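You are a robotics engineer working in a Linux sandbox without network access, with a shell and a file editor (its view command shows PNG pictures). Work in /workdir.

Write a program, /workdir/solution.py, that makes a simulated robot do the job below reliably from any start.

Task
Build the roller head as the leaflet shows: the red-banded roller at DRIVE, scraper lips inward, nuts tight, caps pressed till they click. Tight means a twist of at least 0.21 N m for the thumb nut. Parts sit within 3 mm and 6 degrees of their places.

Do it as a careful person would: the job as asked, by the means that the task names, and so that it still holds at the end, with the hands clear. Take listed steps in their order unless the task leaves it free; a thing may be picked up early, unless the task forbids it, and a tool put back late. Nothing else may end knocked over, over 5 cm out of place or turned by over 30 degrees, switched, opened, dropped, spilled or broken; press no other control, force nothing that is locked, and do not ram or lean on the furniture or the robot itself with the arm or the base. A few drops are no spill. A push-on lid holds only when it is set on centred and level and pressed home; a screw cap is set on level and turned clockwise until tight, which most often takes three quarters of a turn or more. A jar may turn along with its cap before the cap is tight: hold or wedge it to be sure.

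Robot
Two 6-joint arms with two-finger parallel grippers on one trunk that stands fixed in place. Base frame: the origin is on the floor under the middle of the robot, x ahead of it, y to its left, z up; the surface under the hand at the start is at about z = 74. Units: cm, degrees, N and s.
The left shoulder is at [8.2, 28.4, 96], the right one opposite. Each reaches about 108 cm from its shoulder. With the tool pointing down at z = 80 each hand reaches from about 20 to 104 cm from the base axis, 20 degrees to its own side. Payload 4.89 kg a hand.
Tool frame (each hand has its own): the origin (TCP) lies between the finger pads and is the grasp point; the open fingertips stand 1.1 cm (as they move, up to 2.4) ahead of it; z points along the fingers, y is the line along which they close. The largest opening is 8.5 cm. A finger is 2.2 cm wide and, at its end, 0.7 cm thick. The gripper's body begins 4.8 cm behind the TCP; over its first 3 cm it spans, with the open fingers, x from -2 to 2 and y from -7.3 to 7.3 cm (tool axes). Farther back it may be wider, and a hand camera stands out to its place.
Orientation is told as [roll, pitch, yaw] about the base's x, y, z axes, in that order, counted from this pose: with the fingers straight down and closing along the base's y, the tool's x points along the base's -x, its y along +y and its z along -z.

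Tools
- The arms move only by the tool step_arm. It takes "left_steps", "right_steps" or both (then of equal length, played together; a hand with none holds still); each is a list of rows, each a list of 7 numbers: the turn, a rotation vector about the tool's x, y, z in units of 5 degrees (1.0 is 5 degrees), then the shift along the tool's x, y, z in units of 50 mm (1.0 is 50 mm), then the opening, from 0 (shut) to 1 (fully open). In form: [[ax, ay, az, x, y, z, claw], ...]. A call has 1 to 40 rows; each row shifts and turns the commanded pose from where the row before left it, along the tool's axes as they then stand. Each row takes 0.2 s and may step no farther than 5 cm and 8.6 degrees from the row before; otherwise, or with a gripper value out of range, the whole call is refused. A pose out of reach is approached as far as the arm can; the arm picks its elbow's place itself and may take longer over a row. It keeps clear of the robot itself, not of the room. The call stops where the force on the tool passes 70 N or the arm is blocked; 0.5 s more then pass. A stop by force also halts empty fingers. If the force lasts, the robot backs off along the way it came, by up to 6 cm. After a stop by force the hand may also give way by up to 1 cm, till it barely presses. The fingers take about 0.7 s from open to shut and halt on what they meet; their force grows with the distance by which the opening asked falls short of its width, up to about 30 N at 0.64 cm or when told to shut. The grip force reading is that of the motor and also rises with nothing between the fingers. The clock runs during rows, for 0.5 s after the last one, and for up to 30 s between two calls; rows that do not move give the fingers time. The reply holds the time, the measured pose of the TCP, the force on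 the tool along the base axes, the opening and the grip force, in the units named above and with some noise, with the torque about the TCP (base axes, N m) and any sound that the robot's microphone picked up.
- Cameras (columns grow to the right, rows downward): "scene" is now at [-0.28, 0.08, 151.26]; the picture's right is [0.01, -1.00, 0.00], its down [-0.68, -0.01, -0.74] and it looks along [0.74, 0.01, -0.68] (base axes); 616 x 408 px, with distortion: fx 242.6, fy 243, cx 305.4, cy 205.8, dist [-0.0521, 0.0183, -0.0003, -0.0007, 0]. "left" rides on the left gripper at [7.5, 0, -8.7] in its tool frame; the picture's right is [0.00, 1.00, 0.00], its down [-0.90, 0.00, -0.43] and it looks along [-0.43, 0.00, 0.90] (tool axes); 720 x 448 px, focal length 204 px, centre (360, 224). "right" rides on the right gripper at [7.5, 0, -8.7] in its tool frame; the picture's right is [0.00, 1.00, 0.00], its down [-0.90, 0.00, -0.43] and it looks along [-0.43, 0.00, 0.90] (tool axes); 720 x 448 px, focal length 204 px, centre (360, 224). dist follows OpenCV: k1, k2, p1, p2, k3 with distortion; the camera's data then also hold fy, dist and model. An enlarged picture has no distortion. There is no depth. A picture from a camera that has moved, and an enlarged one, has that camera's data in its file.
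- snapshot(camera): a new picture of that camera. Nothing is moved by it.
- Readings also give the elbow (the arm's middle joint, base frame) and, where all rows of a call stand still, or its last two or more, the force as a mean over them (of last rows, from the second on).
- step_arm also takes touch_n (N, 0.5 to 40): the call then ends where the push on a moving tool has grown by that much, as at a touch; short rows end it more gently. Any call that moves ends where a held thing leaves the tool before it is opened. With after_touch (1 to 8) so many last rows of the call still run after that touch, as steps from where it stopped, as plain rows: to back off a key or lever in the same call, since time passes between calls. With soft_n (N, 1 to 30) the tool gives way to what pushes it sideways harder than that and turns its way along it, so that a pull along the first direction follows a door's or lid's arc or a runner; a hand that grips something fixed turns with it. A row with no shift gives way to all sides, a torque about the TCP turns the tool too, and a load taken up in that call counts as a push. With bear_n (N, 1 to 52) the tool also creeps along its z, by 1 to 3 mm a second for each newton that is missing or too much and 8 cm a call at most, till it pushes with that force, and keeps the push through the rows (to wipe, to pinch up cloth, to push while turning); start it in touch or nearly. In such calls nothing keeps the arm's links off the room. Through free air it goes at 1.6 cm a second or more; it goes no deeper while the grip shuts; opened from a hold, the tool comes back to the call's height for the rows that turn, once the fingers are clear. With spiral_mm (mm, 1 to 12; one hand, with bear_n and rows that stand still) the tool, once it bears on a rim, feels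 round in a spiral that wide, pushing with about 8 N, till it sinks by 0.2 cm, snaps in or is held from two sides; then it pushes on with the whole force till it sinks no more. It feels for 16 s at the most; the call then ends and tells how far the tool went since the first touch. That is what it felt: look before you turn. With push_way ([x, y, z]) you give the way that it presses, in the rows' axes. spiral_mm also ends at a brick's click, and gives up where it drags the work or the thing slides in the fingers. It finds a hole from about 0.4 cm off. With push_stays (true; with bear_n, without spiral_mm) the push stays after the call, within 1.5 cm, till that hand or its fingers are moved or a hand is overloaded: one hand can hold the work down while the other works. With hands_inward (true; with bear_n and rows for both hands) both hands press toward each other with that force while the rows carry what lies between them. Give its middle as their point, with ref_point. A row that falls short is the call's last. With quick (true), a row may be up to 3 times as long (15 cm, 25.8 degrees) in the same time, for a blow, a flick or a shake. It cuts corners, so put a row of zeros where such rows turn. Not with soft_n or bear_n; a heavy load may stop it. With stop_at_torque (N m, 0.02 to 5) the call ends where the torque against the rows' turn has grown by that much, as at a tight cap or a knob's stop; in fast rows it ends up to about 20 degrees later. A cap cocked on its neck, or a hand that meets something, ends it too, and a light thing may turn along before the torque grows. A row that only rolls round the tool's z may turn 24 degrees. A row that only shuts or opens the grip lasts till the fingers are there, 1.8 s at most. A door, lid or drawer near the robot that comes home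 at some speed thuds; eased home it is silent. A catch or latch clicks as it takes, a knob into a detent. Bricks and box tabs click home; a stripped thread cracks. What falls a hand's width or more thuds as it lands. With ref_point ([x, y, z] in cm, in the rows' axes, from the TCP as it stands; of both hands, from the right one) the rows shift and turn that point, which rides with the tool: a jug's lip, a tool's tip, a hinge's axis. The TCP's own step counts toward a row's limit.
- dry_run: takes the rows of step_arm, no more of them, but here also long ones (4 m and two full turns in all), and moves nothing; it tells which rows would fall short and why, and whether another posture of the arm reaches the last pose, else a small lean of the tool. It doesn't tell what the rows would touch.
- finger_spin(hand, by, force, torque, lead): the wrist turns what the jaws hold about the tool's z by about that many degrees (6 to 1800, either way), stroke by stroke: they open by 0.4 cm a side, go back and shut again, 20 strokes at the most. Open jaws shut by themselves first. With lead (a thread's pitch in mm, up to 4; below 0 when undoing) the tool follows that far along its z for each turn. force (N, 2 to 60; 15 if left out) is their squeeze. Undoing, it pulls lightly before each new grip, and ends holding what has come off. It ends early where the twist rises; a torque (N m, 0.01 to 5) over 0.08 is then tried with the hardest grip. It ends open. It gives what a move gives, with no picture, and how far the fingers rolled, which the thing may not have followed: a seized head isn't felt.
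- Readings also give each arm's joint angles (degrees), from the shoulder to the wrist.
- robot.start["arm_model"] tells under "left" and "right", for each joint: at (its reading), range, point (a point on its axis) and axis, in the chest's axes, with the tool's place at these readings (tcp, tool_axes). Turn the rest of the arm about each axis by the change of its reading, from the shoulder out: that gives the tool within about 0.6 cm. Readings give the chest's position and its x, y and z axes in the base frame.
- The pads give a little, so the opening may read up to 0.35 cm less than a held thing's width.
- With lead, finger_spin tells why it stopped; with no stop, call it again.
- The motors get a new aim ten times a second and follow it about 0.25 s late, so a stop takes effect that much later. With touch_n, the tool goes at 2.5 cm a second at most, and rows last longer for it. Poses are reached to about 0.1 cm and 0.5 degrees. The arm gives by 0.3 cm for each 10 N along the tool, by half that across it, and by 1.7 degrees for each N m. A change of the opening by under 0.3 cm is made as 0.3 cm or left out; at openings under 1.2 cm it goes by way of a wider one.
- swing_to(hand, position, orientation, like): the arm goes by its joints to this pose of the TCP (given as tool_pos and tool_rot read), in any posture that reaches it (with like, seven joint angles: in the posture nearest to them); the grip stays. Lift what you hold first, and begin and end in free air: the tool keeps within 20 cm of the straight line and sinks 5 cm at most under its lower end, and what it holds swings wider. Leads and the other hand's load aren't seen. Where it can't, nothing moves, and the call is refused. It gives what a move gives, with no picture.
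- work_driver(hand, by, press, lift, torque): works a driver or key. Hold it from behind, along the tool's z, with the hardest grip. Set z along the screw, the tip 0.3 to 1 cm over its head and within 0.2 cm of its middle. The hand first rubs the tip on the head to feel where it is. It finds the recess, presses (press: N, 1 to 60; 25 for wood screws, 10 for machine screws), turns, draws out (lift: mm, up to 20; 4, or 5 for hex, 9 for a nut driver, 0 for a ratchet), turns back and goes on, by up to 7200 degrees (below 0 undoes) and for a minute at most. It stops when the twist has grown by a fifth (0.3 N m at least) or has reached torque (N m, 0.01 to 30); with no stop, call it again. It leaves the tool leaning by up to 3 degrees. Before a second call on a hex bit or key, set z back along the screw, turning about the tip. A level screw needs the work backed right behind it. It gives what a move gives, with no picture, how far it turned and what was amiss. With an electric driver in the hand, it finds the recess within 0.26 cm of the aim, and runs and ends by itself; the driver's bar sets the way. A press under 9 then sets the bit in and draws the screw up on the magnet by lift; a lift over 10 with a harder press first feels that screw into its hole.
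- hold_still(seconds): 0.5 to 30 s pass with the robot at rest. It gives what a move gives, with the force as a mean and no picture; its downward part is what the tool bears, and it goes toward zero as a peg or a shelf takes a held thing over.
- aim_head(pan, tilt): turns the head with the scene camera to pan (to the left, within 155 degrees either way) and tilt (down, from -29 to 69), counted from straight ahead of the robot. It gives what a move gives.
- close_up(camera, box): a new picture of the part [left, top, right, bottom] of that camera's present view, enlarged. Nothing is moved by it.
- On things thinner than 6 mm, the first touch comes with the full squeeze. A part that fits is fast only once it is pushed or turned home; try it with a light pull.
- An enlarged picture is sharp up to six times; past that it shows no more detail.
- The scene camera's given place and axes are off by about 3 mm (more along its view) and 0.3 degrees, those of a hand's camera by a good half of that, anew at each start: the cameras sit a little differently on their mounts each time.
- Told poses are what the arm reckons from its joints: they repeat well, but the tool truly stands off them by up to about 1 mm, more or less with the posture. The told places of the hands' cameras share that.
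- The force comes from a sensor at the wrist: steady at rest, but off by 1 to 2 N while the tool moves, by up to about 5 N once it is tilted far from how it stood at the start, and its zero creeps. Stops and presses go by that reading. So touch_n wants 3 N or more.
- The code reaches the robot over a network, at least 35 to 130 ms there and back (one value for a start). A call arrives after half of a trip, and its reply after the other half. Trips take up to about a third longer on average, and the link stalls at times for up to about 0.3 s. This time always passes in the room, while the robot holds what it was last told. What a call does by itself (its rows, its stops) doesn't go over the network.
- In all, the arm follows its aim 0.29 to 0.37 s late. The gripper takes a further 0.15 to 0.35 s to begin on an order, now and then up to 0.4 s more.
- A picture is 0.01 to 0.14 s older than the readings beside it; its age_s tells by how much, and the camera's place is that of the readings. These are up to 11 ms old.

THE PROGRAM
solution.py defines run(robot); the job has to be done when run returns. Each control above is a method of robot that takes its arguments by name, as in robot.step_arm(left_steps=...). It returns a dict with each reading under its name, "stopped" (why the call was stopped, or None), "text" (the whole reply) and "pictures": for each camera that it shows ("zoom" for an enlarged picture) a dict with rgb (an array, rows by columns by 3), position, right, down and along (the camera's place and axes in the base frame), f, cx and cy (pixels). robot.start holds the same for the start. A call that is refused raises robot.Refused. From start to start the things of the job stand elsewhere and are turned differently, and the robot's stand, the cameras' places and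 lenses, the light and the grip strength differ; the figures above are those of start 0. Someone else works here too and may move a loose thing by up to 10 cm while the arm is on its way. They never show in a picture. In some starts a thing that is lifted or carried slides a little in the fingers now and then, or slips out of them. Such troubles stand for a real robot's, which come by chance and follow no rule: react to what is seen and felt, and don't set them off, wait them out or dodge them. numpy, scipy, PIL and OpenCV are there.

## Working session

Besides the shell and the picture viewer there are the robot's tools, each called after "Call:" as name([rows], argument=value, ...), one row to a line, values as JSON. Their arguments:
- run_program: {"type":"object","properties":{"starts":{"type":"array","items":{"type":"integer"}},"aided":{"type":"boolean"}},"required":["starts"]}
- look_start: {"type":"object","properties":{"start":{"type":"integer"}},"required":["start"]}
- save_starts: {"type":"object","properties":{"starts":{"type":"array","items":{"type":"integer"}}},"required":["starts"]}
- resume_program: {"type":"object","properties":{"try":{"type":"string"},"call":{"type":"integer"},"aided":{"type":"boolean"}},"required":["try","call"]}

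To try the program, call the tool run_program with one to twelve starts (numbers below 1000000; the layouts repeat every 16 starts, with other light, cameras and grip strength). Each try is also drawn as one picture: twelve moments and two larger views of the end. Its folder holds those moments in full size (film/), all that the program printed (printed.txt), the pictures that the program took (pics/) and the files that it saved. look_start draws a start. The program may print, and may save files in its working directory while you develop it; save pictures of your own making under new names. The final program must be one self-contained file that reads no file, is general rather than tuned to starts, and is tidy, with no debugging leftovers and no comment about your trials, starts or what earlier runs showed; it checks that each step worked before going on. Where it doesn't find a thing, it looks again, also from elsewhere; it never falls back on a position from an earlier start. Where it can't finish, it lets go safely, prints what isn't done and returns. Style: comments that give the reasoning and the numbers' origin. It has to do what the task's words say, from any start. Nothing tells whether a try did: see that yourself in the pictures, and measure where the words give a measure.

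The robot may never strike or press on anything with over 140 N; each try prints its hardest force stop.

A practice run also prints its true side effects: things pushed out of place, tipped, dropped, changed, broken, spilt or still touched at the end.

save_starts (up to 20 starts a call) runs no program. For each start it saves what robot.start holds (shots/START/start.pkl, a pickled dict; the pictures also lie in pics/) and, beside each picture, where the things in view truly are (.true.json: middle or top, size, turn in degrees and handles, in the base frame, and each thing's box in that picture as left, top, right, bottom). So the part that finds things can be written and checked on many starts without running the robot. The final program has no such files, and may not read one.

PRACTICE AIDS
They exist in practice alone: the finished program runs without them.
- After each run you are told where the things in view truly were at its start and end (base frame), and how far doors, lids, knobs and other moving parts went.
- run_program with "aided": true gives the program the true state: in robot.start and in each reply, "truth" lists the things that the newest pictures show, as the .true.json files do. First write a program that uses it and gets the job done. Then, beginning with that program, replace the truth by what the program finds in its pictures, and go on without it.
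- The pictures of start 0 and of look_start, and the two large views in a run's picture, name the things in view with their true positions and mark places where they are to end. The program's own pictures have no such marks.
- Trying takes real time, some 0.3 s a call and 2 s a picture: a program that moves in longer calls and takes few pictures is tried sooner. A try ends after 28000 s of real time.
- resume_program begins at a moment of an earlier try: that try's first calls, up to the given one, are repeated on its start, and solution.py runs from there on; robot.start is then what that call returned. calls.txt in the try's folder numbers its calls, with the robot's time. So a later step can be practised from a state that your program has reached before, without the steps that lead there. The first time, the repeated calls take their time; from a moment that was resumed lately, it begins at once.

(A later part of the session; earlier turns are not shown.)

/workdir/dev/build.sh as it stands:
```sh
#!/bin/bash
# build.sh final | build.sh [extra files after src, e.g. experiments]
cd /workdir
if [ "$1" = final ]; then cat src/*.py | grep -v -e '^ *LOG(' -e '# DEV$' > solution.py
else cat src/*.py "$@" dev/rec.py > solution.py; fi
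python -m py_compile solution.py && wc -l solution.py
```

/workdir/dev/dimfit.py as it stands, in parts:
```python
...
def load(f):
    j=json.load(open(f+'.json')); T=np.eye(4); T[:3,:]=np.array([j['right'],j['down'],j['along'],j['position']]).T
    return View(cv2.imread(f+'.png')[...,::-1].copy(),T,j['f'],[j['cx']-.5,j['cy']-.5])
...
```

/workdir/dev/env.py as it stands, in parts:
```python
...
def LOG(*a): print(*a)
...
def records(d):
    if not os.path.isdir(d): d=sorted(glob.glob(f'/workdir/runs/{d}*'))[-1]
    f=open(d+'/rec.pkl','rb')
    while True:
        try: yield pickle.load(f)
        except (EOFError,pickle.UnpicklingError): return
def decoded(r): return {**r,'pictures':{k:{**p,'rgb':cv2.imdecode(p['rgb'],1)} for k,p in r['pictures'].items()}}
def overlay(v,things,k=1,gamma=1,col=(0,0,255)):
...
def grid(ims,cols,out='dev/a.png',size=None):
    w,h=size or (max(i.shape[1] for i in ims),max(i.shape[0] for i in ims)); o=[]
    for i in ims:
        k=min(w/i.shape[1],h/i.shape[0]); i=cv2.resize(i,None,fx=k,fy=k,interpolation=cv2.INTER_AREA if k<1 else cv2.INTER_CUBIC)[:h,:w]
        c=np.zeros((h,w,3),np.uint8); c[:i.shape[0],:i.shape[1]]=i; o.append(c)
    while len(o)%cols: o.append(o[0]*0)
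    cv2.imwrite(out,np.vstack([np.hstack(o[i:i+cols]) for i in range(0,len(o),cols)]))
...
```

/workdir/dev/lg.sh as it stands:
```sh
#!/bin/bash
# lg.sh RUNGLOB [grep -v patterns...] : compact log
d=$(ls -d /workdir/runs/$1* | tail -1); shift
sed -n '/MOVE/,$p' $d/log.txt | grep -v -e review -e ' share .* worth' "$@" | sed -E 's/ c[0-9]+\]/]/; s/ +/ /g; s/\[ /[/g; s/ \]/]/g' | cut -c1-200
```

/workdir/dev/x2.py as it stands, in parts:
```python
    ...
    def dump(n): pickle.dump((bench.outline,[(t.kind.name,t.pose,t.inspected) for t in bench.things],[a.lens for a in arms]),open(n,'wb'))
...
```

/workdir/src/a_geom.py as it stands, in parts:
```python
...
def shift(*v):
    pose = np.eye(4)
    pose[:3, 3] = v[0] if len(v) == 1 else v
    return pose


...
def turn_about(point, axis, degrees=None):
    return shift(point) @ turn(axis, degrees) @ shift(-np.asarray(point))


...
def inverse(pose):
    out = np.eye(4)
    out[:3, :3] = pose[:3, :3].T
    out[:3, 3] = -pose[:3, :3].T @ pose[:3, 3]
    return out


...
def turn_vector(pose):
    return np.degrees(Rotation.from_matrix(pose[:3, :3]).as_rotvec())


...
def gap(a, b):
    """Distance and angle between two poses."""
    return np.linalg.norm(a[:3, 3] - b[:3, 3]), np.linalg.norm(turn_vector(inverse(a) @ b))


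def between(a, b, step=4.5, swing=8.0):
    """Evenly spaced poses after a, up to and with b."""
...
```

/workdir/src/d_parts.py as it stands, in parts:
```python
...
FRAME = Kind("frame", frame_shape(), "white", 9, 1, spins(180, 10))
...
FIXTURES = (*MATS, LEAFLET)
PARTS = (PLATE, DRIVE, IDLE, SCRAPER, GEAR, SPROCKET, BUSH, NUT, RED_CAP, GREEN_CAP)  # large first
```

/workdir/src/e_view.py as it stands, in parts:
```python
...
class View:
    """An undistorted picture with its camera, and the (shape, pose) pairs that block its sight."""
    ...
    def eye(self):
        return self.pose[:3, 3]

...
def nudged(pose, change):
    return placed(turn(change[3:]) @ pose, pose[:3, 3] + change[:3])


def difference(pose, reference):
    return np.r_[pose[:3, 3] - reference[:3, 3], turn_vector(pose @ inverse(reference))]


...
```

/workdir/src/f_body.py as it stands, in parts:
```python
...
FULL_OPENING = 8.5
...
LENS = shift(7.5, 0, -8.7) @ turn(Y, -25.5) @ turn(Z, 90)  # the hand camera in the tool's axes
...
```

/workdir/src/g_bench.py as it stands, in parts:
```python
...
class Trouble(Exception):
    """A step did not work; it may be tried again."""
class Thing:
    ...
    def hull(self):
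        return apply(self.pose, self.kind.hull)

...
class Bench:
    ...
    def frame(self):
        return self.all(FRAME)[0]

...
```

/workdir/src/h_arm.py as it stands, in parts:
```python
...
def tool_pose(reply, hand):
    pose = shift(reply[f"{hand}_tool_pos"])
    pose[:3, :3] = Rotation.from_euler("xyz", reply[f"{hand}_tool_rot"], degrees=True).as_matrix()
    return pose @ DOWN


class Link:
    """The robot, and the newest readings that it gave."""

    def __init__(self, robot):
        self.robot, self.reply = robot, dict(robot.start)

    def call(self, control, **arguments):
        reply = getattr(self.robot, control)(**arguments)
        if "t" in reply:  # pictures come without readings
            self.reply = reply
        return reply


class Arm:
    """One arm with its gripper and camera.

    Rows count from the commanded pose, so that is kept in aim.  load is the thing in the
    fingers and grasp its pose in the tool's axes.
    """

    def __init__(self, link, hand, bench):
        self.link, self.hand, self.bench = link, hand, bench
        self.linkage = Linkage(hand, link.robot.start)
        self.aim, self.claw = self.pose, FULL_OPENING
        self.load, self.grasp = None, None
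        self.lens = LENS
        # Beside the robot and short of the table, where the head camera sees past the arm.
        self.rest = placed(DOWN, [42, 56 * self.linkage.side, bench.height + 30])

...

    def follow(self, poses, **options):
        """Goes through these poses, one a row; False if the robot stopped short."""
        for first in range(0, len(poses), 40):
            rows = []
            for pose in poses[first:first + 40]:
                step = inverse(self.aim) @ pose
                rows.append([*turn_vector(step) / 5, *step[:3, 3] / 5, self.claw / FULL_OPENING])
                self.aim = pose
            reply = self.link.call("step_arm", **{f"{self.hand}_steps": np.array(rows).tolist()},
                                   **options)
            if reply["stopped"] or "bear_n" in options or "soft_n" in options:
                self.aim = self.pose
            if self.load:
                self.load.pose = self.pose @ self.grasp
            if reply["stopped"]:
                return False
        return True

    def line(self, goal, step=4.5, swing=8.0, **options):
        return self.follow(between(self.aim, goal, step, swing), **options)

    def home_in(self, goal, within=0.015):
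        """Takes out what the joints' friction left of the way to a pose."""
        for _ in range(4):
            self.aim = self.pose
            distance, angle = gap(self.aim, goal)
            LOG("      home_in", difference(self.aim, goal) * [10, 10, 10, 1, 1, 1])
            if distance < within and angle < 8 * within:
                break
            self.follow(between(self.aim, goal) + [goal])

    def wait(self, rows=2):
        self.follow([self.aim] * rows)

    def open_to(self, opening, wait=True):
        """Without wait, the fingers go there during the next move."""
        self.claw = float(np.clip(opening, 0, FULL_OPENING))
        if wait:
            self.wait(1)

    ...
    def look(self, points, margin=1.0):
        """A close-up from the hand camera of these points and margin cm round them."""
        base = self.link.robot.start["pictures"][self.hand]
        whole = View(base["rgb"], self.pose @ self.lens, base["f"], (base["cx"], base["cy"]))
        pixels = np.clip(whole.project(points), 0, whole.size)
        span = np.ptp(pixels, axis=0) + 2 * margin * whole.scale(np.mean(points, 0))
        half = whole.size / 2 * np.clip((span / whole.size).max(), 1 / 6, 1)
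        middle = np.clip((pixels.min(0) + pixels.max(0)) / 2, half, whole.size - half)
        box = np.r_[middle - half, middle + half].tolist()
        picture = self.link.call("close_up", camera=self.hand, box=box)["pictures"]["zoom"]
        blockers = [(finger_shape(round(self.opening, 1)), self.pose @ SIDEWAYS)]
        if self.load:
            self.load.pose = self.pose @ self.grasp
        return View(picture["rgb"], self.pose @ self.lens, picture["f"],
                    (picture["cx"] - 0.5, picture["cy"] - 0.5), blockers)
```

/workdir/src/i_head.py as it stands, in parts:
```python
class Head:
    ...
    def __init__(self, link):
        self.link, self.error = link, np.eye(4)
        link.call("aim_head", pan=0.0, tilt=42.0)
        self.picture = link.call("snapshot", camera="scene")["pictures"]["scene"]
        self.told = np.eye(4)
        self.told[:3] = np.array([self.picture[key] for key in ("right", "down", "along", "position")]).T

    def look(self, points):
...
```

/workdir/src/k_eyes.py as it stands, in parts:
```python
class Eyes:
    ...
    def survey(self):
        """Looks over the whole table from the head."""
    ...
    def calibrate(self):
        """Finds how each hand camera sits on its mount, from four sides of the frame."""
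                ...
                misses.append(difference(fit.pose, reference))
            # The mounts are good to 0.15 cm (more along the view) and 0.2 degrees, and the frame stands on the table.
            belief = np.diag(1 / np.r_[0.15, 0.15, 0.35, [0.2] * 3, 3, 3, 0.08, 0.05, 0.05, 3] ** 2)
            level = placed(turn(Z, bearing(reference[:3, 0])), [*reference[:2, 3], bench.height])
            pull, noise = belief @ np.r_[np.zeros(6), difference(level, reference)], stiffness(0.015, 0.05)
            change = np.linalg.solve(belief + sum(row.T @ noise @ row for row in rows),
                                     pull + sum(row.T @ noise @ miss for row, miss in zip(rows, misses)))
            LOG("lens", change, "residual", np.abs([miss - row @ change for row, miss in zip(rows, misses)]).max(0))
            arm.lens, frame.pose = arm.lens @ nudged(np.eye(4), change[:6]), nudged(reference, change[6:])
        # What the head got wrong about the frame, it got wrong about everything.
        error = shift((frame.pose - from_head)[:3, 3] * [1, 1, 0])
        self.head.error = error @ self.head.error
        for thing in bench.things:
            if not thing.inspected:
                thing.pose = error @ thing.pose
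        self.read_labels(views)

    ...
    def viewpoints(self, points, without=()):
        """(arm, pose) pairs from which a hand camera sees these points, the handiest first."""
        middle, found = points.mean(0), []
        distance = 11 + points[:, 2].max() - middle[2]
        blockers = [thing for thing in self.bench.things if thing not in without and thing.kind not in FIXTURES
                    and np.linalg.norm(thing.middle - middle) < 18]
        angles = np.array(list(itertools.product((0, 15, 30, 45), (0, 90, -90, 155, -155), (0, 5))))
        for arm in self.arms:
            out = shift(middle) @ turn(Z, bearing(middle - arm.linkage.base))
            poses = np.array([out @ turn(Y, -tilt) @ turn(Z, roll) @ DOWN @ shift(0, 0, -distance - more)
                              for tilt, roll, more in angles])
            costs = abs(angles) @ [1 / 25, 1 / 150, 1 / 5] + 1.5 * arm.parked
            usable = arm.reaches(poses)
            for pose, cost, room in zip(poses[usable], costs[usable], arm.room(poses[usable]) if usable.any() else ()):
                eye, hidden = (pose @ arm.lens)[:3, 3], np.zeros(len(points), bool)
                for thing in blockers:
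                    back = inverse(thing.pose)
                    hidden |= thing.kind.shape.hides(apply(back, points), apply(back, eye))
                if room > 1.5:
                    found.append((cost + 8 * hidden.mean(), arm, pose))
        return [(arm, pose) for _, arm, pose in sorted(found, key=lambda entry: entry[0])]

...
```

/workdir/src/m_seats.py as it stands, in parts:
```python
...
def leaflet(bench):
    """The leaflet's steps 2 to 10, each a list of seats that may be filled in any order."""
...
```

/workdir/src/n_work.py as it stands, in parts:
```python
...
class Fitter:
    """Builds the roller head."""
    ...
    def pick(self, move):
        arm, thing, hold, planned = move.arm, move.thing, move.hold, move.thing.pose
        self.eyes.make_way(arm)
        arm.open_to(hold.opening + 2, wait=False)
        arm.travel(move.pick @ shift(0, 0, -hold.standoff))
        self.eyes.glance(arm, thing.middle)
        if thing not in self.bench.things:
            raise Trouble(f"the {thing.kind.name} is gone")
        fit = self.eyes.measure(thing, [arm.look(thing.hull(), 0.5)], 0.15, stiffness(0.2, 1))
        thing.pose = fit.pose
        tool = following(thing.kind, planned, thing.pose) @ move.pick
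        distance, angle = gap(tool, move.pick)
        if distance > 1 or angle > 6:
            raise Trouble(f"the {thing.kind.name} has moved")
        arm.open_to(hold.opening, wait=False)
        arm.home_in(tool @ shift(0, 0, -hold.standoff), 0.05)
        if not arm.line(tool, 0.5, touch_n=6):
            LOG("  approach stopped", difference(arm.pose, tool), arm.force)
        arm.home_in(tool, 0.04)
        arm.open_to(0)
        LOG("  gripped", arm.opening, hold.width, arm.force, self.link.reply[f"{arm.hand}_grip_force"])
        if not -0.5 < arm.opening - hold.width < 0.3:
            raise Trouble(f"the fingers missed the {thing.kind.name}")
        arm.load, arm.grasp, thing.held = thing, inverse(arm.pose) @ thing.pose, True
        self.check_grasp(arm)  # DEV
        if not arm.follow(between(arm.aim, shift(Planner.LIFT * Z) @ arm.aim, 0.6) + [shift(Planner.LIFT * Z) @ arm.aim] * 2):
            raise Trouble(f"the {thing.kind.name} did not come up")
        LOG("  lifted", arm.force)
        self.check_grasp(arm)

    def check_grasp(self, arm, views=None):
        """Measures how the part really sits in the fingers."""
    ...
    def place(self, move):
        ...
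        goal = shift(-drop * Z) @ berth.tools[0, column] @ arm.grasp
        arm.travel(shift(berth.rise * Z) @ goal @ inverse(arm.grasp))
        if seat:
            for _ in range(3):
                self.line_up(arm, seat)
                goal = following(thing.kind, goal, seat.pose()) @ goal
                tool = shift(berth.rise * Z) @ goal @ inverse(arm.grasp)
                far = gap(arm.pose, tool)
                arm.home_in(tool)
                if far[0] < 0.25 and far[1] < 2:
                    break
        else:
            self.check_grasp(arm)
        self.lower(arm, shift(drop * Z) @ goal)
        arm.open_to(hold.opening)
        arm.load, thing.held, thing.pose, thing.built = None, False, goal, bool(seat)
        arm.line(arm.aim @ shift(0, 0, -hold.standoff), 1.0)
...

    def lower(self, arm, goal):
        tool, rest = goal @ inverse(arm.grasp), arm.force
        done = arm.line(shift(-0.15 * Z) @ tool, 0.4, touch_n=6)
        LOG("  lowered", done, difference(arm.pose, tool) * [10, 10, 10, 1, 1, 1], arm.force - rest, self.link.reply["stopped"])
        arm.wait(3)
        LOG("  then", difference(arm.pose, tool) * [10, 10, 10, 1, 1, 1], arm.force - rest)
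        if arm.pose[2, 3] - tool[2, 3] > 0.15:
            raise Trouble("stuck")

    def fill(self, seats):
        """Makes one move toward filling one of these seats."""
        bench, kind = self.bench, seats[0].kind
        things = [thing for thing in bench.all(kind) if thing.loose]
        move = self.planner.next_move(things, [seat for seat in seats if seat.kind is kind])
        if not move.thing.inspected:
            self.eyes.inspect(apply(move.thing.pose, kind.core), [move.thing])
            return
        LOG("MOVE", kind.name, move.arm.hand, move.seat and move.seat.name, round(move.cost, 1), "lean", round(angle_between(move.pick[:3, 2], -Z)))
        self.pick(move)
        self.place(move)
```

```bash
cd /workdir && python - <<'E'
import re
p='src/h_arm.py'; s=open(p).read()
s=s.replace('''class Link:
''','''def camera_pose(picture):
    pose = np.eye(4)
    pose[:3] = np.array([picture[key] for key in ("right", "down", "along", "position")]).T
    return pose


class Link:
''')
s=s.replace('''    fingers and grasp its pose in the tool's axes.
    """
''','''    fingers and grasp its pose in the tool's axes.  mount is how the camera truly sits.
    """

    GRAIN = np.repeat([0.1, 0.5], 3)  # the motors take their aim in such steps (cm, degrees)
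''')
s=s.replace("        self.lens = LENS\n","        self.mount = np.eye(4)\n")
a=s.index("    def follow(self"); b=s.index("    def wait(self")
s=s[:a]+'''    def follow(self, poses, **options):
        """Goes through these poses, one a row; False if the robot stopped short."""
        for first in range(0, len(poses), 40):
            way = [self.aim, *poses[first:first + 40]]
            steps = [inverse(a) @ b for a, b in zip(way, way[1:])]
            rows = [[*turn_vector(step) / 5, *step[:3, 3] / 5, self.claw / FULL_OPENING] for step in steps]
            reply = self.link.call("step_arm", **{f"{self.hand}_steps": np.array(rows).tolist()}, **options)
            self.aim = way[-1]
            if reply["stopped"] and "the row's line" in reply["stopped"]:  # a touch: the aim stays on the way
                self.aim = min((pose for pair in zip(way, way[1:]) for pose in between(*pair, 0.03, 0.15)),
                               key=lambda pose: np.linalg.norm(difference(pose, self.pose) / self.GRAIN))
            elif reply["stopped"] or "bear_n" in options or "soft_n" in options:
                self.aim = self.pose
            if self.load:
                self.load.pose = self.pose @ self.grasp
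            if reply["stopped"]:
                return False
        return True

    def line(self, goal, step=4.5, swing=8.0, **options):
        return self.follow(between(self.aim, goal, step, swing), **options)

    def settle(self, goal):
        """Goes to a nearby pose in free air, as closely as the motors' steps allow."""
        for _ in range(3):
            self.follow(between(self.aim, goal) + [goal] * 3)
            error = difference(self.pose, goal)
            LOG("      settle", error * [10, 10, 10, 1, 1, 1])
            error[abs(error) < 0.62 * self.GRAIN] = 0
            if not error.any():
                return
            self.aim = nudged(self.aim, error)
        self.follow([goal] * 3)

'''+s[b:]
s=s.replace('whole = View(base["rgb"], self.pose @ self.lens,','whole = View(base["rgb"], self.pose @ LENS,')
s=s.replace('return View(picture["rgb"], self.pose @ self.lens, picture["f"],','return View(picture["rgb"], camera_pose(picture) @ self.mount, picture["f"],')
open(p,'w').write(s)
p='src/i_head.py'; s=open(p).read()
s=s.replace('''        self.told = np.eye(4)
        self.told[:3] = np.array([self.picture[key] for key in ("right", "down", "along", "position")]).T
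''','''        self.told = camera_pose(self.picture)
''')
open(p,'w').write(s)
p='src/k_eyes.py'; s=open(p).read()
s=s.replace("arm.lens, frame.pose = arm.lens @ nudged","arm.mount, frame.pose = arm.mount @ nudged").replace("(pose @ arm.lens)","(pose @ LENS)")
open(p,'w').write(s)
E
grep -n "lens" src/*.py; python - <<'E'
import os; os.chdir('/workdir')
exec(open('dev/env.py').read())
R=list(records('011'))
print(R[170][2]['stopped']); print(R[170][2]['text'][:1500]); print(R[170][2].keys())
for n,k,r in R:
    if n=='close_up' and k['camera']=='left': p=r['pictures']['zoom']; print({a:b for a,b in p.items() if a!='rgb'}); break
E
```

```text
src/i_head.py:4:    FOCAL = 1400.0  # about six times the widest lens, the most that is still sharp
src/k_eyes.py:60:            LOG("lens", change, "residual", np.abs([miss - row @ change for row, miss in zip(rows, misses)]).max(0))
stopped in row 35 (left hand): the force on the tool changed by as much as was asked; the commanded pose now lies on the row's line, as far along as the tool got
t: 256.9
left_tool_pos: [83.86, 11.64, 85.75]
left_tool_rot: [0.4, 0.2, -92.5]
left_contact_force: [4.8, -0.9, -1.6]
left_ft_torque: [-0.06, -0.08, 0.01]
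left_opening: 2.0
left_grip_force: 30.0
left_joint angles: [12.2, 54.5, 0.0, 51.4, 106.4, 90.3, -80.4]
left_elbow: [39.67, 34.0, 120.67]
right_tool_pos: [42.06, -56.01, 103.97]
right_tool_rot: [0.0, -0.2, 0.3]
right_contact_force: [0.1, 0.3, -0.2]
right_ft_torque: [-0.06, 0.02, 0.01]
right_opening: 8.52
right_grip_force: 0.1
right_joint angles: [-41.6, -16.5, 0.0, 119.1, 102.8, 89.8, -41.9]
right_elbow: [-2.51, -33.5, 136.82]
left joints allow a turn about the tool's z of: [90.0, -250.0]
chest position: [-0.0, -0.0, 96.02]
chest axes: [[1.0, 0.0, -0.0002], [0.0, 1.0, 0.0], [0.0002, 0.0, 1.0]]
head pan, tilt: [-0.1, 42.0]
stopped in row 35 (left hand): the force on the tool changed by as much as was asked; the commanded pose now lies on the row's line, as far along as the tool got
dict_keys(['stopped', 'text', 't', 'left_tool_pos', 'left_tool_rot', 'left_contact_force', 'left_ft_torque', 'left_opening', 'left_grip_force', 'left_joint angles', 'left_elbow', 'right_tool_pos', 'right_tool_rot', 'right_contact_force', 'right_ft_torque', 'right_opening', 'right_grip_force', 'right_joint angles', 'right_elbow', "left joints allow a turn about the tool's z of", 'chest position', 'chest axes', 'head pan, tilt', 'stopped in row 35 (left hand)', 'pictures'])
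{'position': array([ 82.95,   6.89, 106.71]), 'right': array([ 0.05, -1.  , -0.  ]), 'down': array([-0.9 , -0.05,  0.43]), 'along': array([-0.43, -0.02, -0.9 ]), 'f': 654.7, 'cx': 214.7, 'cy': 534.6, 'age_s': 0.031}
```

```bash
cd /workdir && cat > dev/rec.py <<'E'


# ==== development wrapper: records every call for offline replay ====
import pickle as _pk, time as _tm, traceback as _tb, builtins as _bi, os as _os, glob as _gl
class _Rec:
    def __init__(s, robot):
        s._r = robot; s.start = robot.start; s.Refused = robot.Refused; s.f = open('rec.pkl', 'wb'); s.n = 0; s.t = 0
        s._put('start', {}, robot.start)
    def _put(s, name, kw, r):
        q = dict(r); q['pictures'] = {k: {**p, 'rgb': cv2.imencode('.jpg', p['rgb'][..., ::-1], [1, 97])[1]} for k, p in r.get('pictures', {}).items()}
        _pk.dump((name, kw, q, s.n), s.f); s.f.flush()
    def __getattr__(s, name):
        def f(**kw):
            s.n += 1
            r = getattr(s._r, name)(**kw); s._put(name, kw, r); s.t = r.get('t', s.t); return r
        return f
_log = None; _rec = None
def LOG(*a):
    print(f"[{_rec.n} t{_rec.t:.0f} c{_tm.process_time():.0f}]", *a, file=_log, flush=True)
_KINDS = {k.name: k for k in (*FIXTURES, FRAME, *PARTS)}
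class _P(_pk.Pickler):
    def persistent_id(s, o):
        if isinstance(o, Kind): return 'kind:' + o.name
        if isinstance(o, _Rec): return 'robot'
        if isinstance(o, type) and globals().get(o.__name__) is o and o.__module__ == Fitter.__module__: return 'class:' + o.__name__
class _U(_pk.Unpickler):
    def persistent_load(s, i):
        return _rec if i == 'robot' else _KINDS[i[5:]] if i.startswith('kind:') else globals()[i[6:]]
def CHECKPOINT(fitter):
    _os.makedirs('ck', exist_ok=True)
    with open(f'ck/{_rec.n}.pkl', 'wb') as f: _P(f).dump((fitter, _rec.start))
    LOG('CHECKPOINT')
def RESUMED():
    """The fitter of the checkpoint whose readings match robot.start, or None."""
    if _rec.start['t'] == 0: return None
    run, n = open('/workdir/dev/resume.txt').read().split()
    fitter, _rec.start = _U(open(_gl.glob(f'/workdir/runs/{run}*/ck/{n}.pkl')[0], 'rb')).load()
    _rec.n = int(n); LOG('resumed', run, n, fitter.link.reply['t'], _rec._r.start['t'], [gap(tool_pose(_rec._r.start, a.hand), a.pose) for a in fitter.arms])
    return fitter
_main = run
def run(robot):
    global _log, _rec
    np.set_printoptions(precision=2, suppress=True, linewidth=200)
    _log = open('log.txt', 'w'); _rec = _Rec(robot)
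    try: _main(_rec)
    except Exception:
        LOG(_tb.format_exc()); print('CRASH', _tb.format_exc()[-300:])
    LOG('end')
E
python - <<'E'
p='/workdir/dev/env.py'; s=open(p).read()
s=s.replace("try: yield pickle.load(f)","try: yield pickle.load(f)[:3]")
s=s.replace("'rgb':cv2.imdecode(p['rgb'],1)}","'rgb':cv2.imdecode(p['rgb'],1)[...,::-1].copy()}")
s+='''
def pics(d,first,last=None):
    if not os.path.isdir(d): d=sorted(glob.glob(f'/workdir/runs/{d}*'))[-1]
    f=open(d+'/rec.pkl','rb'); out=[]
    while True:
        try: name,kw,r,n=pickle.load(f)
        except (EOFError,pickle.UnpicklingError): return out
        if (n in first if last is None else first<=n<=last):
            for k,p in r['pictures'].items():
                if k=='zoom' or name!='close_up' and last is None:
                    im=cv2.imdecode(p['rgb'],1); cv2.putText(im,f'{n} {k}',(5,22),0,.8,(0,255,255),2); out.append(im)
'''
open(p,'w').write(s)
p='/workdir/src/n_work.py'; s=open(p).read()
s=s.replace("arm.home_in(tool @ shift(0, 0, -hold.standoff), 0.05)","arm.settle(tool @ shift(0, 0, -hold.standoff))")
s=s.replace("        arm.home_in(tool, 0.04)\n","        arm.wait(2)\n")
s=s.replace("        self.check_grasp(arm)  # DEV\n","")
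s=s.replace("arm.home_in(tool)","arm.settle(tool)")
a=s.index("    def lower(self"); b=s.index("    def fill(self")
s=s[:a]+'''    def lower(self, arm, goal):
        tool, free = goal @ inverse(arm.grasp), arm.force
        aside = np.zeros(3)
        for _ in range(6):
            done = arm.line(shift(aside - 0.3 * Z) @ tool, 0.3, touch_n=9)
            arm.wait(3)
            felt, short = arm.force - free, arm.pose[2, 3] - tool[2, 3]
            LOG("  lowered", done, difference(arm.pose, tool) * [10, 10, 10, 1, 1, 1], felt, arm.torque)
            if short < 0.1:
                return
            if np.linalg.norm(felt[:2]) > 3:
                aside += 0.015 * felt * [1, 1, 0]
                arm.line(shift(0.015 * felt * [1, 1, 0]) @ arm.aim)
        raise Trouble("stuck")

'''+s[b:]
open(p,'w').write(s)
E
cat > dev/x3.py <<'E'
def run(robot):
    F=RESUMED()
    if not F:
        F=Fitter(robot); F.eyes.survey(); F.eyes.calibrate(); F.steps=leaflet(F.bench)
    for step in F.steps[:5]:
        while any(not s.part for s in step):
            F.arms[0].wait(1); CHECKPOINT(F)
            F.fill([s for s in step if not s.part])
    F.arms[0].wait(1); CHECKPOINT(F)
E
dev/build.sh dev/x3.py
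```

```text
2059 solution.py
```

Call:
run_program(starts=[0])

```text
start 0: the program ran to its end; ended at 413 s after 242 calls; force stops 0; side effects: none; picture: runs/013_start0/film.png
truly, at the start (base frame, cm): roller head frame middle [83.6, 3.6, 81.3], turned -92.0 degrees; bronze bush middle [74.9, 47.8, 74.9], turned -94.0 degrees; bronze bush middle [76.9, 16.8, 74.9], turned -173.0 degrees; bronze bush middle [78.1, 38.8, 75.7], turned 80.0 degrees; bronze bush middle [69.4, 28.9, 74.9], turned -98.0 degrees; idle roller middle [90.1, 44.8, 82.3], turned 27.0 degrees; roller scraper middle [84.2, 39.6, 79.6], turned -90.0 degrees; nylon gear middle [70.9, 4.6, 74.7], turned 125.0 degrees; drive roller middle [101.7, 35.9, 82.2], turned 124.0 degrees; roller scraper middle [83.8, 34.2, 79.6], turned 28.0 degrees; nylon gear middle [85.2, -25.8, 75.5], turned -80.0 degrees; bearing plate middle [93.7, -24.5, 76.3], turned -90.0 degrees; chain sprocket middle [83.8, -44.3, 74.7], turned 35.0 degrees; thumb nut middle [78.7, -14.6, 75.6], turned -32.0 degrees; green shaft cap middle [68.8, -24.3, 74.7], turned 66.0 degrees; thumb nut middle [75.5, -5.0, 74.8], turned 2.0 degrees
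truly, at the end (base frame, cm): roller head frame middle [83.6, 3.6, 81.3], turned -92.0 degrees; bronze bush middle [83.5, 1.1, 87.1], turned 175.0 degrees; bronze bush middle [83.7, 6.2, 76.1], turned 160.0 degrees; bronze bush middle [83.7, 6.3, 87.1], turned 18.0 degrees; bronze bush middle [83.4, 1.0, 76.1], turned -146.0 degrees; idle roller middle [83.7, 6.2, 82.9], turned -47.0 degrees; roller scraper middle [83.3, -3.5, 81.0], turned 88.0 degrees; nylon gear middle [70.9, 4.6, 74.7], turned 125.0 degrees; drive roller middle [83.4, 1.0, 83.6], turned 102.0 degrees; roller scraper middle [83.9, 10.8, 81.0], turned -93.0 degrees; nylon gear middle [85.2, -25.8, 75.5], turned -80.0 degrees; bearing plate middle [83.6, 3.7, 86.7], turned -92.0 degrees; chain sprocket middle [83.8, -44.3, 74.7], turned 35.0 degrees; thumb nut middle [78.7, -14.6, 75.6], turned -32.0 degrees; green shaft cap middle [68.8, -24.3, 74.7], turned 66.0 degrees; thumb nut middle [75.5, -5.0, 74.8], turned 2.0 degrees
```

```bash
cd /workdir && dev/lg.sh 013 -e 'grasp middle' -e settle -e lifted | sed -n '/MOVE scraper/,$p' | head -70
```

```text
[128 t214] MOVE scraper left scraper at the IDLE end 0.5 lean 0
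[131 t218] measure scraper score 0.94 share 1.00 mm/deg [-0.03 -0.13 0.24 -0.03 -0.07 -0.06]
[135 t225] gripped 2.0 2.0 [-0.06 0.24 0.54] 30.0
[137 t227] measure scraper score 0.92 share 0.69 mm/deg [0.09 0.32 -0.44 -0.37 -0.18 -0.13]
[140 t232] measure scraper score 0.90 share 0.70 mm/deg [-1.12 -0.01 0.22 0.11 -0.09 -0.07]
[140 t232] measure frame score 0.78 share 0.51 mm/deg [-0.22 0.23 0.67 0.06 -0.09 -0.28]
[143 t234] measure scraper score 0.88 share 0.70 mm/deg [0.04 -0.03 -0.21 0. 0.01 -0.03]
[143 t234] measure frame score 0.80 share 0.51 mm/deg [0.1 -0.13 0.15 -0.08 0.02 0.02]
[147 t247] lowered True [0.26 -0.28 -1.23 -0.03 0.27 -0.17] [-4.59 0.54 7.21] [-0.03 0.34 0.01]
[150 t251] measure scraper score 0.94 share 0.80 mm/deg [0.2 -0.03 -1.46 -0.06 0.17 0.15]
[151 t252] CHECKPOINT
[151 t252] MOVE scraper left scraper at the DRIVE end 4.0 lean 20
[154 t258] measure scraper score 0.88 share 1.00 mm/deg [0.02 -0.15 0.04 -0.04 0. 0.16]
[161 t269] gripped 2.0 2.0 [-0.24 0.64 0.79] 29.7
[163 t272] measure scraper score 0.85 share 0.94 mm/deg [0.2 -0.08 0.43 0.06 -0.27 -0.03]
[166 t279] measure scraper score 0.84 share 0.95 mm/deg [-0.96 0.84 -0.01 0.12 -0.11 0.19]
[166 t279] measure frame score 0.88 share 0.39 mm/deg [-0.28 -0.16 0.27 0. 0.21 0.29]
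[171 t294] lowered True [0.12 -0.45 -0.99 0.12 0.17 -0.05] [-0.39 -0.04 4.2] [0.1 0.13 -0.02]
[174 t297] measure scraper score 0.93 share 0.06 mm/deg [0.29 0.4 -0.77 0.05 -0.1 0.05]
[175 t298] CHECKPOINT
[179 t312] CHECKPOINT
[179 t312] MOVE plate right plate 1.8 lean 20
[182 t315] measure plate score 0.86 share 1.00 mm/deg [-0.07 -0.05 -0.03 0.07 0.17 -0.01]
[187 t324] gripped 5.4 5.4 [-0.41 0.44 0.75] 29.5
[189 t326] measure plate score 0.82 share 0.92 mm/deg [1.16 -0.15 -0.32 0.02 0.36 0.17]
[192 t330] measure plate score 0.79 share 0.84 mm/deg [-0.37 0.24 0. 0.09 -1.65 -0.17]
[192 t330] measure frame score 0.99 share 0.10 mm/deg [1. -0.01 -1. 0.02 0. 0.01]
[196 t339] lowered True [0.33 0.61 0.3 -0.05 0.02 0.08] [-0.17 0.48 5.51] [-0.2 -0.13 -0.08]
[199 t343] measure plate score 0.87 share 0.89 mm/deg [0.35 0.75 0.44 -0.07 -0.18 0.22]
[200 t344] CHECKPOINT
[200 t344] MOVE bush left bush at the IDLE end 1.3 lean 0
[204 t354] measure bush score 0.83 share 1.00 mm/deg [-0.08 -0.05 -0.07 -0.12 0.41 -0.]
[209 t362] gripped 2.6 2.6 [-0.34 0.37 0.61] 30.4
[211 t364] measure bush score 0.76 share 0.83 mm/deg [-0.14 1.15 0.3 0.11 -0.31 0.]
[214 t367] measure bush score 0.76 share 0.83 mm/deg [0.04 -0.12 -0.05 0.12 -0.03 -0.]
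[214 t367] measure frame score 0.88 share 0.23 mm/deg [-0.76 0.02 -0.12 0.05 -0.09 0.]
[214 t367] measure idle roller score 0.67 share 0.21 mm/deg [0.24 -0. -0.04 -0.13 0.07 0.63]
[217 t375] lowered True [-0.13 0.41 0.22 -0.01 -0.07 -0.06] [0.34 -0.45 6.58] [-0.11 0.01 0.]
[220 t378] measure bush score 0.78 share 0.85 mm/deg [-0.15 -0.04 0.33 -0.1 -0.05 0.]
[221 t379] CHECKPOINT
[221 t379] MOVE bush left bush at the DRIVE end 2.2 lean 10
[224 t384] measure bush score 0.75 share 1.00 mm/deg [-0.04 -0.13 0.15 -0.2 0.05 0.]
[229 t392] gripped 2.52 2.6 [-0.07 0.53 0.04] 29.8
[231 t394] measure bush score 0.71 share 0.81 mm/deg [-0.26 0.34 0.01 0.05 -0.03 0.]
[234 t398] measure bush score 0.72 share 0.82 mm/deg [-1.14 -0.17 -0.12 -0.14 -0.2 0.]
[234 t398] measure frame score 0.78 share 0.37 mm/deg [-0.07 -0.16 -0.56 -0.1 0.09 -0.02]
[234 t398] measure drive roller score 0.73 share 0.15 mm/deg [-0. -0.13 -0.13 0.05 -0.13 0.]
[238 t408] lowered True [0.14 0.54 0.91 -0.11 -0.06 0.02] [-1.37 1. 8.79] [-0.03 -0.02 0.]
[241 t412] measure bush score 0.81 share 0.78 mm/deg [0.17 0.4 1.03 -0.06 0.03 -0.]
[242 t413] CHECKPOINT
[242 t413] end
```

```bash
cd /workdir && cat > dev/x5.py <<'E'
def run(robot):
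    F=RESUMED()
    def lower(arm, goal):
        tool, free = goal @ inverse(arm.grasp), arm.force
        def st(tag):
            r=F.link.reply
            LOG(tag, difference(arm.pose, tool) * [10, 10, 10, 1, 1, 1], arm.force - free, arm.torque*100, arm.opening, r['stopped'], [l for l in r['text'].split('\n') if not l.startswith(('left','right','t:','chest','head','stopped'))])
        arm.line(tool, 0.2, touch_n=5); st('touch'); arm.wait(3); st('rest')
        arm.look(arm.load.hull(),1.5)
        if F.n==0:
            for i in range(14):
                arm.follow([turn_about(goal[:3,3],Z,-8*k)@arm.aim for k in range(1,8)]+[turn_about(goal[:3,3],Z,-56)@arm.aim]*2, bear_n=4, stop_at_torque=0.3); st('turn')
                if i%2:
                    arm.open_to(3.6); st('open')
                    arm.line(turn_about(goal[:3,3],Z,112)@arm.aim); arm.wait(2); arm.open_to(0); st('shut')
                    arm.look(arm.load.hull(),1.5)
        else:
            for i in range(4):
                F.link.call('finger_spin',hand=arm.hand,by=720,force=15,torque=0.3,lead=1.25); st('spin'); arm.aim=arm.pose
                arm.look(arm.load.hull(),1.5)
        F.n+=1
    F.lower=lower; F.n=0
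    step=F.steps[5]
    while any(not s.part for s in step):
        F.fill([s for s in step if not s.part])
E
dev/build.sh dev/x5.py; echo "013 242" > dev/resume.txt
```

```text
2075 solution.py
```

Call:
resume_program(try="runs/013_start0", call=242)

```text
start 0: the program ran to its end; ended at 557 s after 76 calls; force stops 0; side effects: none; picture: runs/014_start0/film.png
truly, at the start (base frame, cm): roller head frame middle [83.6, 3.6, 81.3], turned -92.0 degrees; bronze bush middle [74.9, 47.8, 74.9], turned -94.0 degrees; bronze bush middle [76.9, 16.8, 74.9], turned -173.0 degrees; bronze bush middle [78.1, 38.8, 75.7], turned 80.0 degrees; bronze bush middle [69.4, 28.9, 74.9], turned -98.0 degrees; idle roller middle [90.1, 44.8, 82.3], turned 27.0 degrees; roller scraper middle [84.2, 39.6, 79.6], turned -90.0 degrees; nylon gear middle [70.9, 4.6, 74.7], turned 125.0 degrees; drive roller middle [101.7, 35.9, 82.2], turned 124.0 degrees; roller scraper middle [83.8, 34.2, 79.6], turned 28.0 degrees; nylon gear middle [85.2, -25.8, 75.5], turned -80.0 degrees; bearing plate middle [93.7, -24.5, 76.3], turned -90.0 degrees; chain sprocket middle [83.8, -44.3, 74.7], turned 35.0 degrees; thumb nut middle [78.7, -14.6, 75.6], turned -32.0 degrees; green shaft cap middle [68.8, -24.3, 74.7], turned 66.0 degrees; thumb nut middle [75.5, -5.0, 74.8], turned 2.0 degrees
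truly, at the end (base frame, cm): roller head frame middle [83.1, 3.3, 81.3], turned -95.0 degrees; bronze bush middle [82.8, 0.7, 87.1], turned 174.0 degrees; bronze bush middle [83.3, 5.9, 76.1], turned 155.0 degrees; bronze bush middle [83.4, 5.9, 87.1], turned 24.0 degrees; bronze bush middle [82.8, 0.7, 76.1], turned -148.0 degrees; idle roller middle [83.4, 5.9, 82.9], turned -51.0 degrees; roller scraper middle [82.4, -3.8, 81.0], turned 85.0 degrees; nylon gear middle [70.9, 4.6, 74.7], turned 125.0 degrees; drive roller middle [82.9, 0.7, 83.6], turned 100.0 degrees; roller scraper middle [83.8, 10.4, 81.0], turned -96.0 degrees; nylon gear middle [85.2, -25.8, 75.5], turned -80.0 degrees; bearing plate middle [83.1, 3.3, 86.7], turned -96.0 degrees; chain sprocket middle [83.8, -44.3, 74.7], turned 35.0 degrees; thumb nut middle [75.1, -19.2, 75.6], turned -43.0 degrees; green shaft cap middle [68.8, -24.3, 74.7], turned 66.0 degrees; thumb nut middle [82.3, -4.6, 88.7], turned 153.0 degrees
CRASH n
    F.fill([s for s in step if not s.part])
    ~~~~~~^^^^^^^^^^^^^^^^^^^^^^^^^^^^^^^^^
  File "solution.py", line 2000, in fill
    self.pick(move)
    ~~~~~~~~~^^^^^^
  File "solution.py", line 1900, in pick
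    raise Trouble(f"the {thing.kind.name} is gone")
<run_path>.Trouble: the nut is gone
```

```bash
cd /workdir && head -2 runs/014*/log.txt | cut -c1-250; dev/lg.sh 014 -e 'grasp middle' -e settle -e lifted | head -70 | cut -c1-170
```

```text
[242 t0 c0] resumed 013 242 412.7 412.7 [(np.float64(0.024494897427824822), np.float64(0.0)), (np.float64(0.01732050807569353), np.float64(0.0))]
[244 t417 c2]     review nut [75.4  -4.94 74.96] tilt 0 yaw -0 score 0.68 share 1.00 colour 0.88 worth 8.5 moved [-0.15 -0.08  0.04]
[244 t417] MOVE nut right nut at the DRIVE end 1.0 lean 10
[248 t429] measure nut score 0.71 share 1.00 mm/deg [0.15 0.08 -0.13 0.07 0.4 -0.]
[253 t437] gripped 2.68 2.8 [-0.7 0.28 0.17] 29.9
[255 t439] measure nut score 0.69 share 0.76 mm/deg [0.08 1.2 0.61 -0.18 0.33 0.]
[258 t442] measure nut score 0.72 share 0.76 mm/deg [0.63 -0.32 -0.49 0.02 -0.12 0.]
[258 t442] measure frame score 0.70 share 0.42 mm/deg [1.23 0.75 -0.73 0.11 0.05 0.]
[261 t448] touch [-0.75 -0.37 9.84 -0.2 0.22 -0.18] [-0.76 -0.22 0.35] [-6. -15. -2.] 2.68 stopped in row 11 (right hand): the force on the tool changed by as much as was
[262 t450] rest [-0.75 -0.37 9.84 -0.16 0.35 -0.17] [-3.17 -2.31 0.85] [1. -11. 0.] 2.68 None []
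[264 t452] turn [-0.65 2.73 9.44 -0.28 0.3 -56.12] [-4.06 -1.92 3.34] [-12. 2. 2.] 2.68 None []
[265 t455] turn [1.85 4.23 9.44 -0.19 0.08 -112.1] [-1.45 -5.06 4.52] [-19. 2. 3.] 2.68 None []
[266 t456] open [1.85 4.23 9.44 -0.19 0.08 -112.1] [0.45 -0.37 0.57] [0. -2. 1.] 3.6 None []
[269 t462] shut [2.95 1.53 7.64 0.17 -0.27 0.13] [1.27 -1.29 0.15] [-8. -10. -5.] 2.72 None []
[271 t465] turn [2.85 0.63 7.14 -0.08 -0.43 -56.08] [0.27 -8.68 5.36] [-27. -6. 1.] 2.68 None []
[272 t467] turn [2.25 0.03 6.94 -0.51 -0.28 -112.32] [1. -11.63 6.27] [-21. -12. 2.] 2.68 None []
[273 t469] open [2.25 -0.17 6.94 -0.41 -0.33 -112.3] [0.31 -0.12 0.42] [-5. 0. 1.] 3.6 None []
[276 t475] shut [6.05 3.33 5.74 -0.31 -0.63 -0.17] [3.89 -6.91 0.89] [-33. -25. -1.] 2.64 None []
[278 t477] turn [6.05 -0.97 5.54 -0.59 -0.85 -56.27] [4.52 -15.04 6.79] [-45. -24. 8.] 2.64 None []
[279 t480] turn [1.85 -3.17 5.34 -1.06 -0.79 -112.35] [6.62 -20.04 7.51] [-40. -4. 0.] 2.64 None []
[280 t482] open [1.85 -3.07 5.34 -1. -0.69 -112.35] [1.34 -0.37 0.11] [-3. 7. -1.] 3.56 None []
[283 t488] shut [7.85 5.23 3.04 0.5 -1.11 0.12] [2.44 -11.95 0.74] [-26. -29. 11.] 2.68 None []
[285 t490] turn [7.65 -2.07 2.54 -0.39 -1.06 -55.73] [3.84 -20.15 7.05] [-41. -12. 14.] 2.68 None []
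[286 t493] turn [1.25 -4.17 1.84 -1.47 -0.84 -111.9] [-0.32 -23.64 8.65] [-27. 10. 4.] 2.64 None []
[287 t495] open [1.25 -4.27 1.84 -1.41 -0.74 -111.7] [1.21 -0.16 0.52] [0. 9. 0.] 3.64 None []
[290 t501] shut [11.05 8.83 0.84 0.61 -1.73 0.18] [5.02 -6.25 1.32] [-27. -25. 12.] 2.36 None []
[292 t502] turn [9.25 5.93 -0.36 0.79 -0.92 -36.36] [0.84 1.18 -0.05] [-1. -14. 0.] 0.0 stopped in row 6 (right hand): the held thing left the tool; the commanded pose is
[293 t505] turn [12.35 -3.47 -3.76 0.25 -1.4 -92.55] [3.12 -2.65 4.41] [-4. -3. 6.] 0.0 None []
[294 t507] open [14.85 -4.77 -2.06 0.25 -1.4 -92.45] [7.02 -0.52 2.4] [-6. -1. 3.] 3.52 None []
[297 t513] shut [3.65 16.23 -2.66 1.48 -0.91 19.54] [0.85 2.17 6.36] [-4. -6. -8.] 0.0 None []
[299 t514] turn [4.25 14.93 -2.56 1.17 -0.42 15.36] [1.84 0.78 0.65] [-13. -14. -2.] 0.0 stopped in row 3 (right hand): the held thing left the tool; the commanded pose i
[300 t517] turn [15.15 9.43 -3.86 0.94 -0.82 -40.62] [-1.7 -0.02 3.09] [-9. -9. -2.] 0.0 None []
[301 t519] open [15.05 9.53 -3.36 0.96 -0.92 -40.62] [-0.19 0.82 1.19] [-13. -18. -2.] 3.6 None []
[304 t527] shut [-10.95 9.73 -1.36 1.26 0.81 71.34] [-8.78 -2.2 7.92] [-22. 9. -6.] 2.64 None []
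[306 t530] turn [6.45 17.43 -1.46 1.12 -0.82 17.01] [8.52 3.68 2.66] [-7. -22. 3.] 0.0 stopped in row 9 (right hand): the held thing left the tool; the commanded pose is 
[307 t532] turn [16.25 7.33 -3.16 0.55 -0.86 -39.09] [0.31 1.59 4.02] [-12. -11. -4.] 0.0 None []
[308 t534] open [17.35 6.83 -3.16 0.46 -0.88 -39.11] [4.12 0.8 0.91] [-10. -13. 7.] 3.6 None []
[311 t540] shut [-9.35 13.43 -2.16 0.46 -0.08 72.35] [-4.68 -0.83 8.68] [-16. -10. -17.] 2.44 None []
[315 t544] measure nut score 0.06 share 1.00 mm/deg [3. 1.16 -0.44 -0.8 0.95 0.]
[315 t544] MOVE nut left nut at the IDLE end 1.0 lean 10
[318 t557] None
[318 t557] None
[318 t557] None
[318 t557] None
[318 t557] None
[318 t557] None
[318 t557] None
[318 t557] None
[318 t557] Traceback (most recent call last):
 File "solution.py", line 2072, in run
 try: _main(_rec)
 ~~~~~^^^^^^
 File "solution.py", line 2027, in run
 F.fill([s for s in step if not s.part])
 ~~~~~~^^^^^^^^^^^^^^^^^^^^^^^^^^^^^^^^^
 File "solution.py", line 2000, in fill
 self.pick(move)
 ~~~~~~~~~^^^^^^
 File "solution.py", line 1900, in pick
 raise Trouble(f"the {thing.kind.name} is gone")
<run_path>.Trouble: the nut is gone

[318 t557] end
```

```bash
cd /workdir && cat > dev/t6.py <<'E'
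exec(open('dev/env.py').read())
f=open(glob.glob('runs/014*')[0]+'/rec.pkl','rb')
while True:
    try: name,kw,r,n=pickle.load(f)
    except EOFError: break
    if n in (264,265,292,266): print(n,r['stopped'],[l for l in r['text'].split('\n') if not l.startswith(('left','chest','head'))])
grid(pics('014',[263,270,277,284]),2,size=(600,380))
E
python dev/t6.py
```

```text
264 None ['t: 452.2', 'right_tool_pos: [82.99, -4.22, 90.94]', 'right_tool_rot: [0.0, -9.4, -28.4]', 'right_contact_force: [-4.1, -1.4, 3.0]', 'right_mean force: [-4.8, -1.7, 2.99]', 'right_ft_torque: [-0.12, 0.02, 0.02]', 'right_opening: 2.68', 'right_grip_force: 30.3', 'right_joint angles: [19.1, 53.3, 0.0, 48.1, 107.8, 96.9, 47.1]', 'right_elbow: [38.01, -30.19, 121.4]', "right joints allow a turn about the tool's z of: [120.0, -220.0]"]
265 None ['t: 454.6', 'right_tool_pos: [83.24, -4.07, 90.94]', 'right_tool_rot: [0.1, -9.7, -84.4]', 'right_contact_force: [-1.5, -4.8, 3.8]', 'right_mean force: [-2.19, -4.84, 4.17]', 'right_ft_torque: [-0.19, 0.02, 0.03]', 'right_opening: 2.68', 'right_grip_force: 30.0', 'right_joint angles: [19.9, 61.5, 0.0, 30.1, 89.2, 99.4, 104.5]', 'right_elbow: [40.9, -28.62, 116.3]', "right joints allow a turn about the tool's z of: [70.0, -280.0]"]
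266 None ['t: 456.4', 'right_tool_pos: [83.24, -4.07, 90.94]', 'right_tool_rot: [0.1, -9.7, -84.4]', 'right_contact_force: [-0.3, -0.1, 0.1]', 'right_mean force: [-0.29, -0.15, 0.22]', 'right_ft_torque: [0.0, -0.02, 0.01]', 'right_opening: 3.6', 'right_grip_force: 0.1', 'right_joint angles: [19.9, 61.4, 0.0, 30.3, 89.4, 99.4, 104.5]', 'right_elbow: [40.89, -28.7, 116.3]', "right joints allow a turn about the tool's z of: [70.0, -280.0]"]
292 stopped in row 6 (right hand): the held thing left the tool; the commanded pose is now the measured one ['t: 502.5', 'right_tool_pos: [83.98, -3.9, 89.96]', 'right_tool_rot: [0.9, -10.7, -8.8]', 'right_contact_force: [0.1, 1.4, -0.4]', 'right_ft_torque: [-0.01, -0.14, 0.0]', 'right_opening: 0.0', 'right_grip_force: 24.2', 'right_joint angles: [18.3, 53.1, 0.0, 51.0, 114.0, 94.1, 26.6]', 'right_elbow: [38.01, -30.71, 121.5]', "right joints allow a turn about the tool's z of: [140.0, -200.0]", 'stopped in row 6 (right hand): the held thing left the tool; the commanded pose is now the measured one']
```

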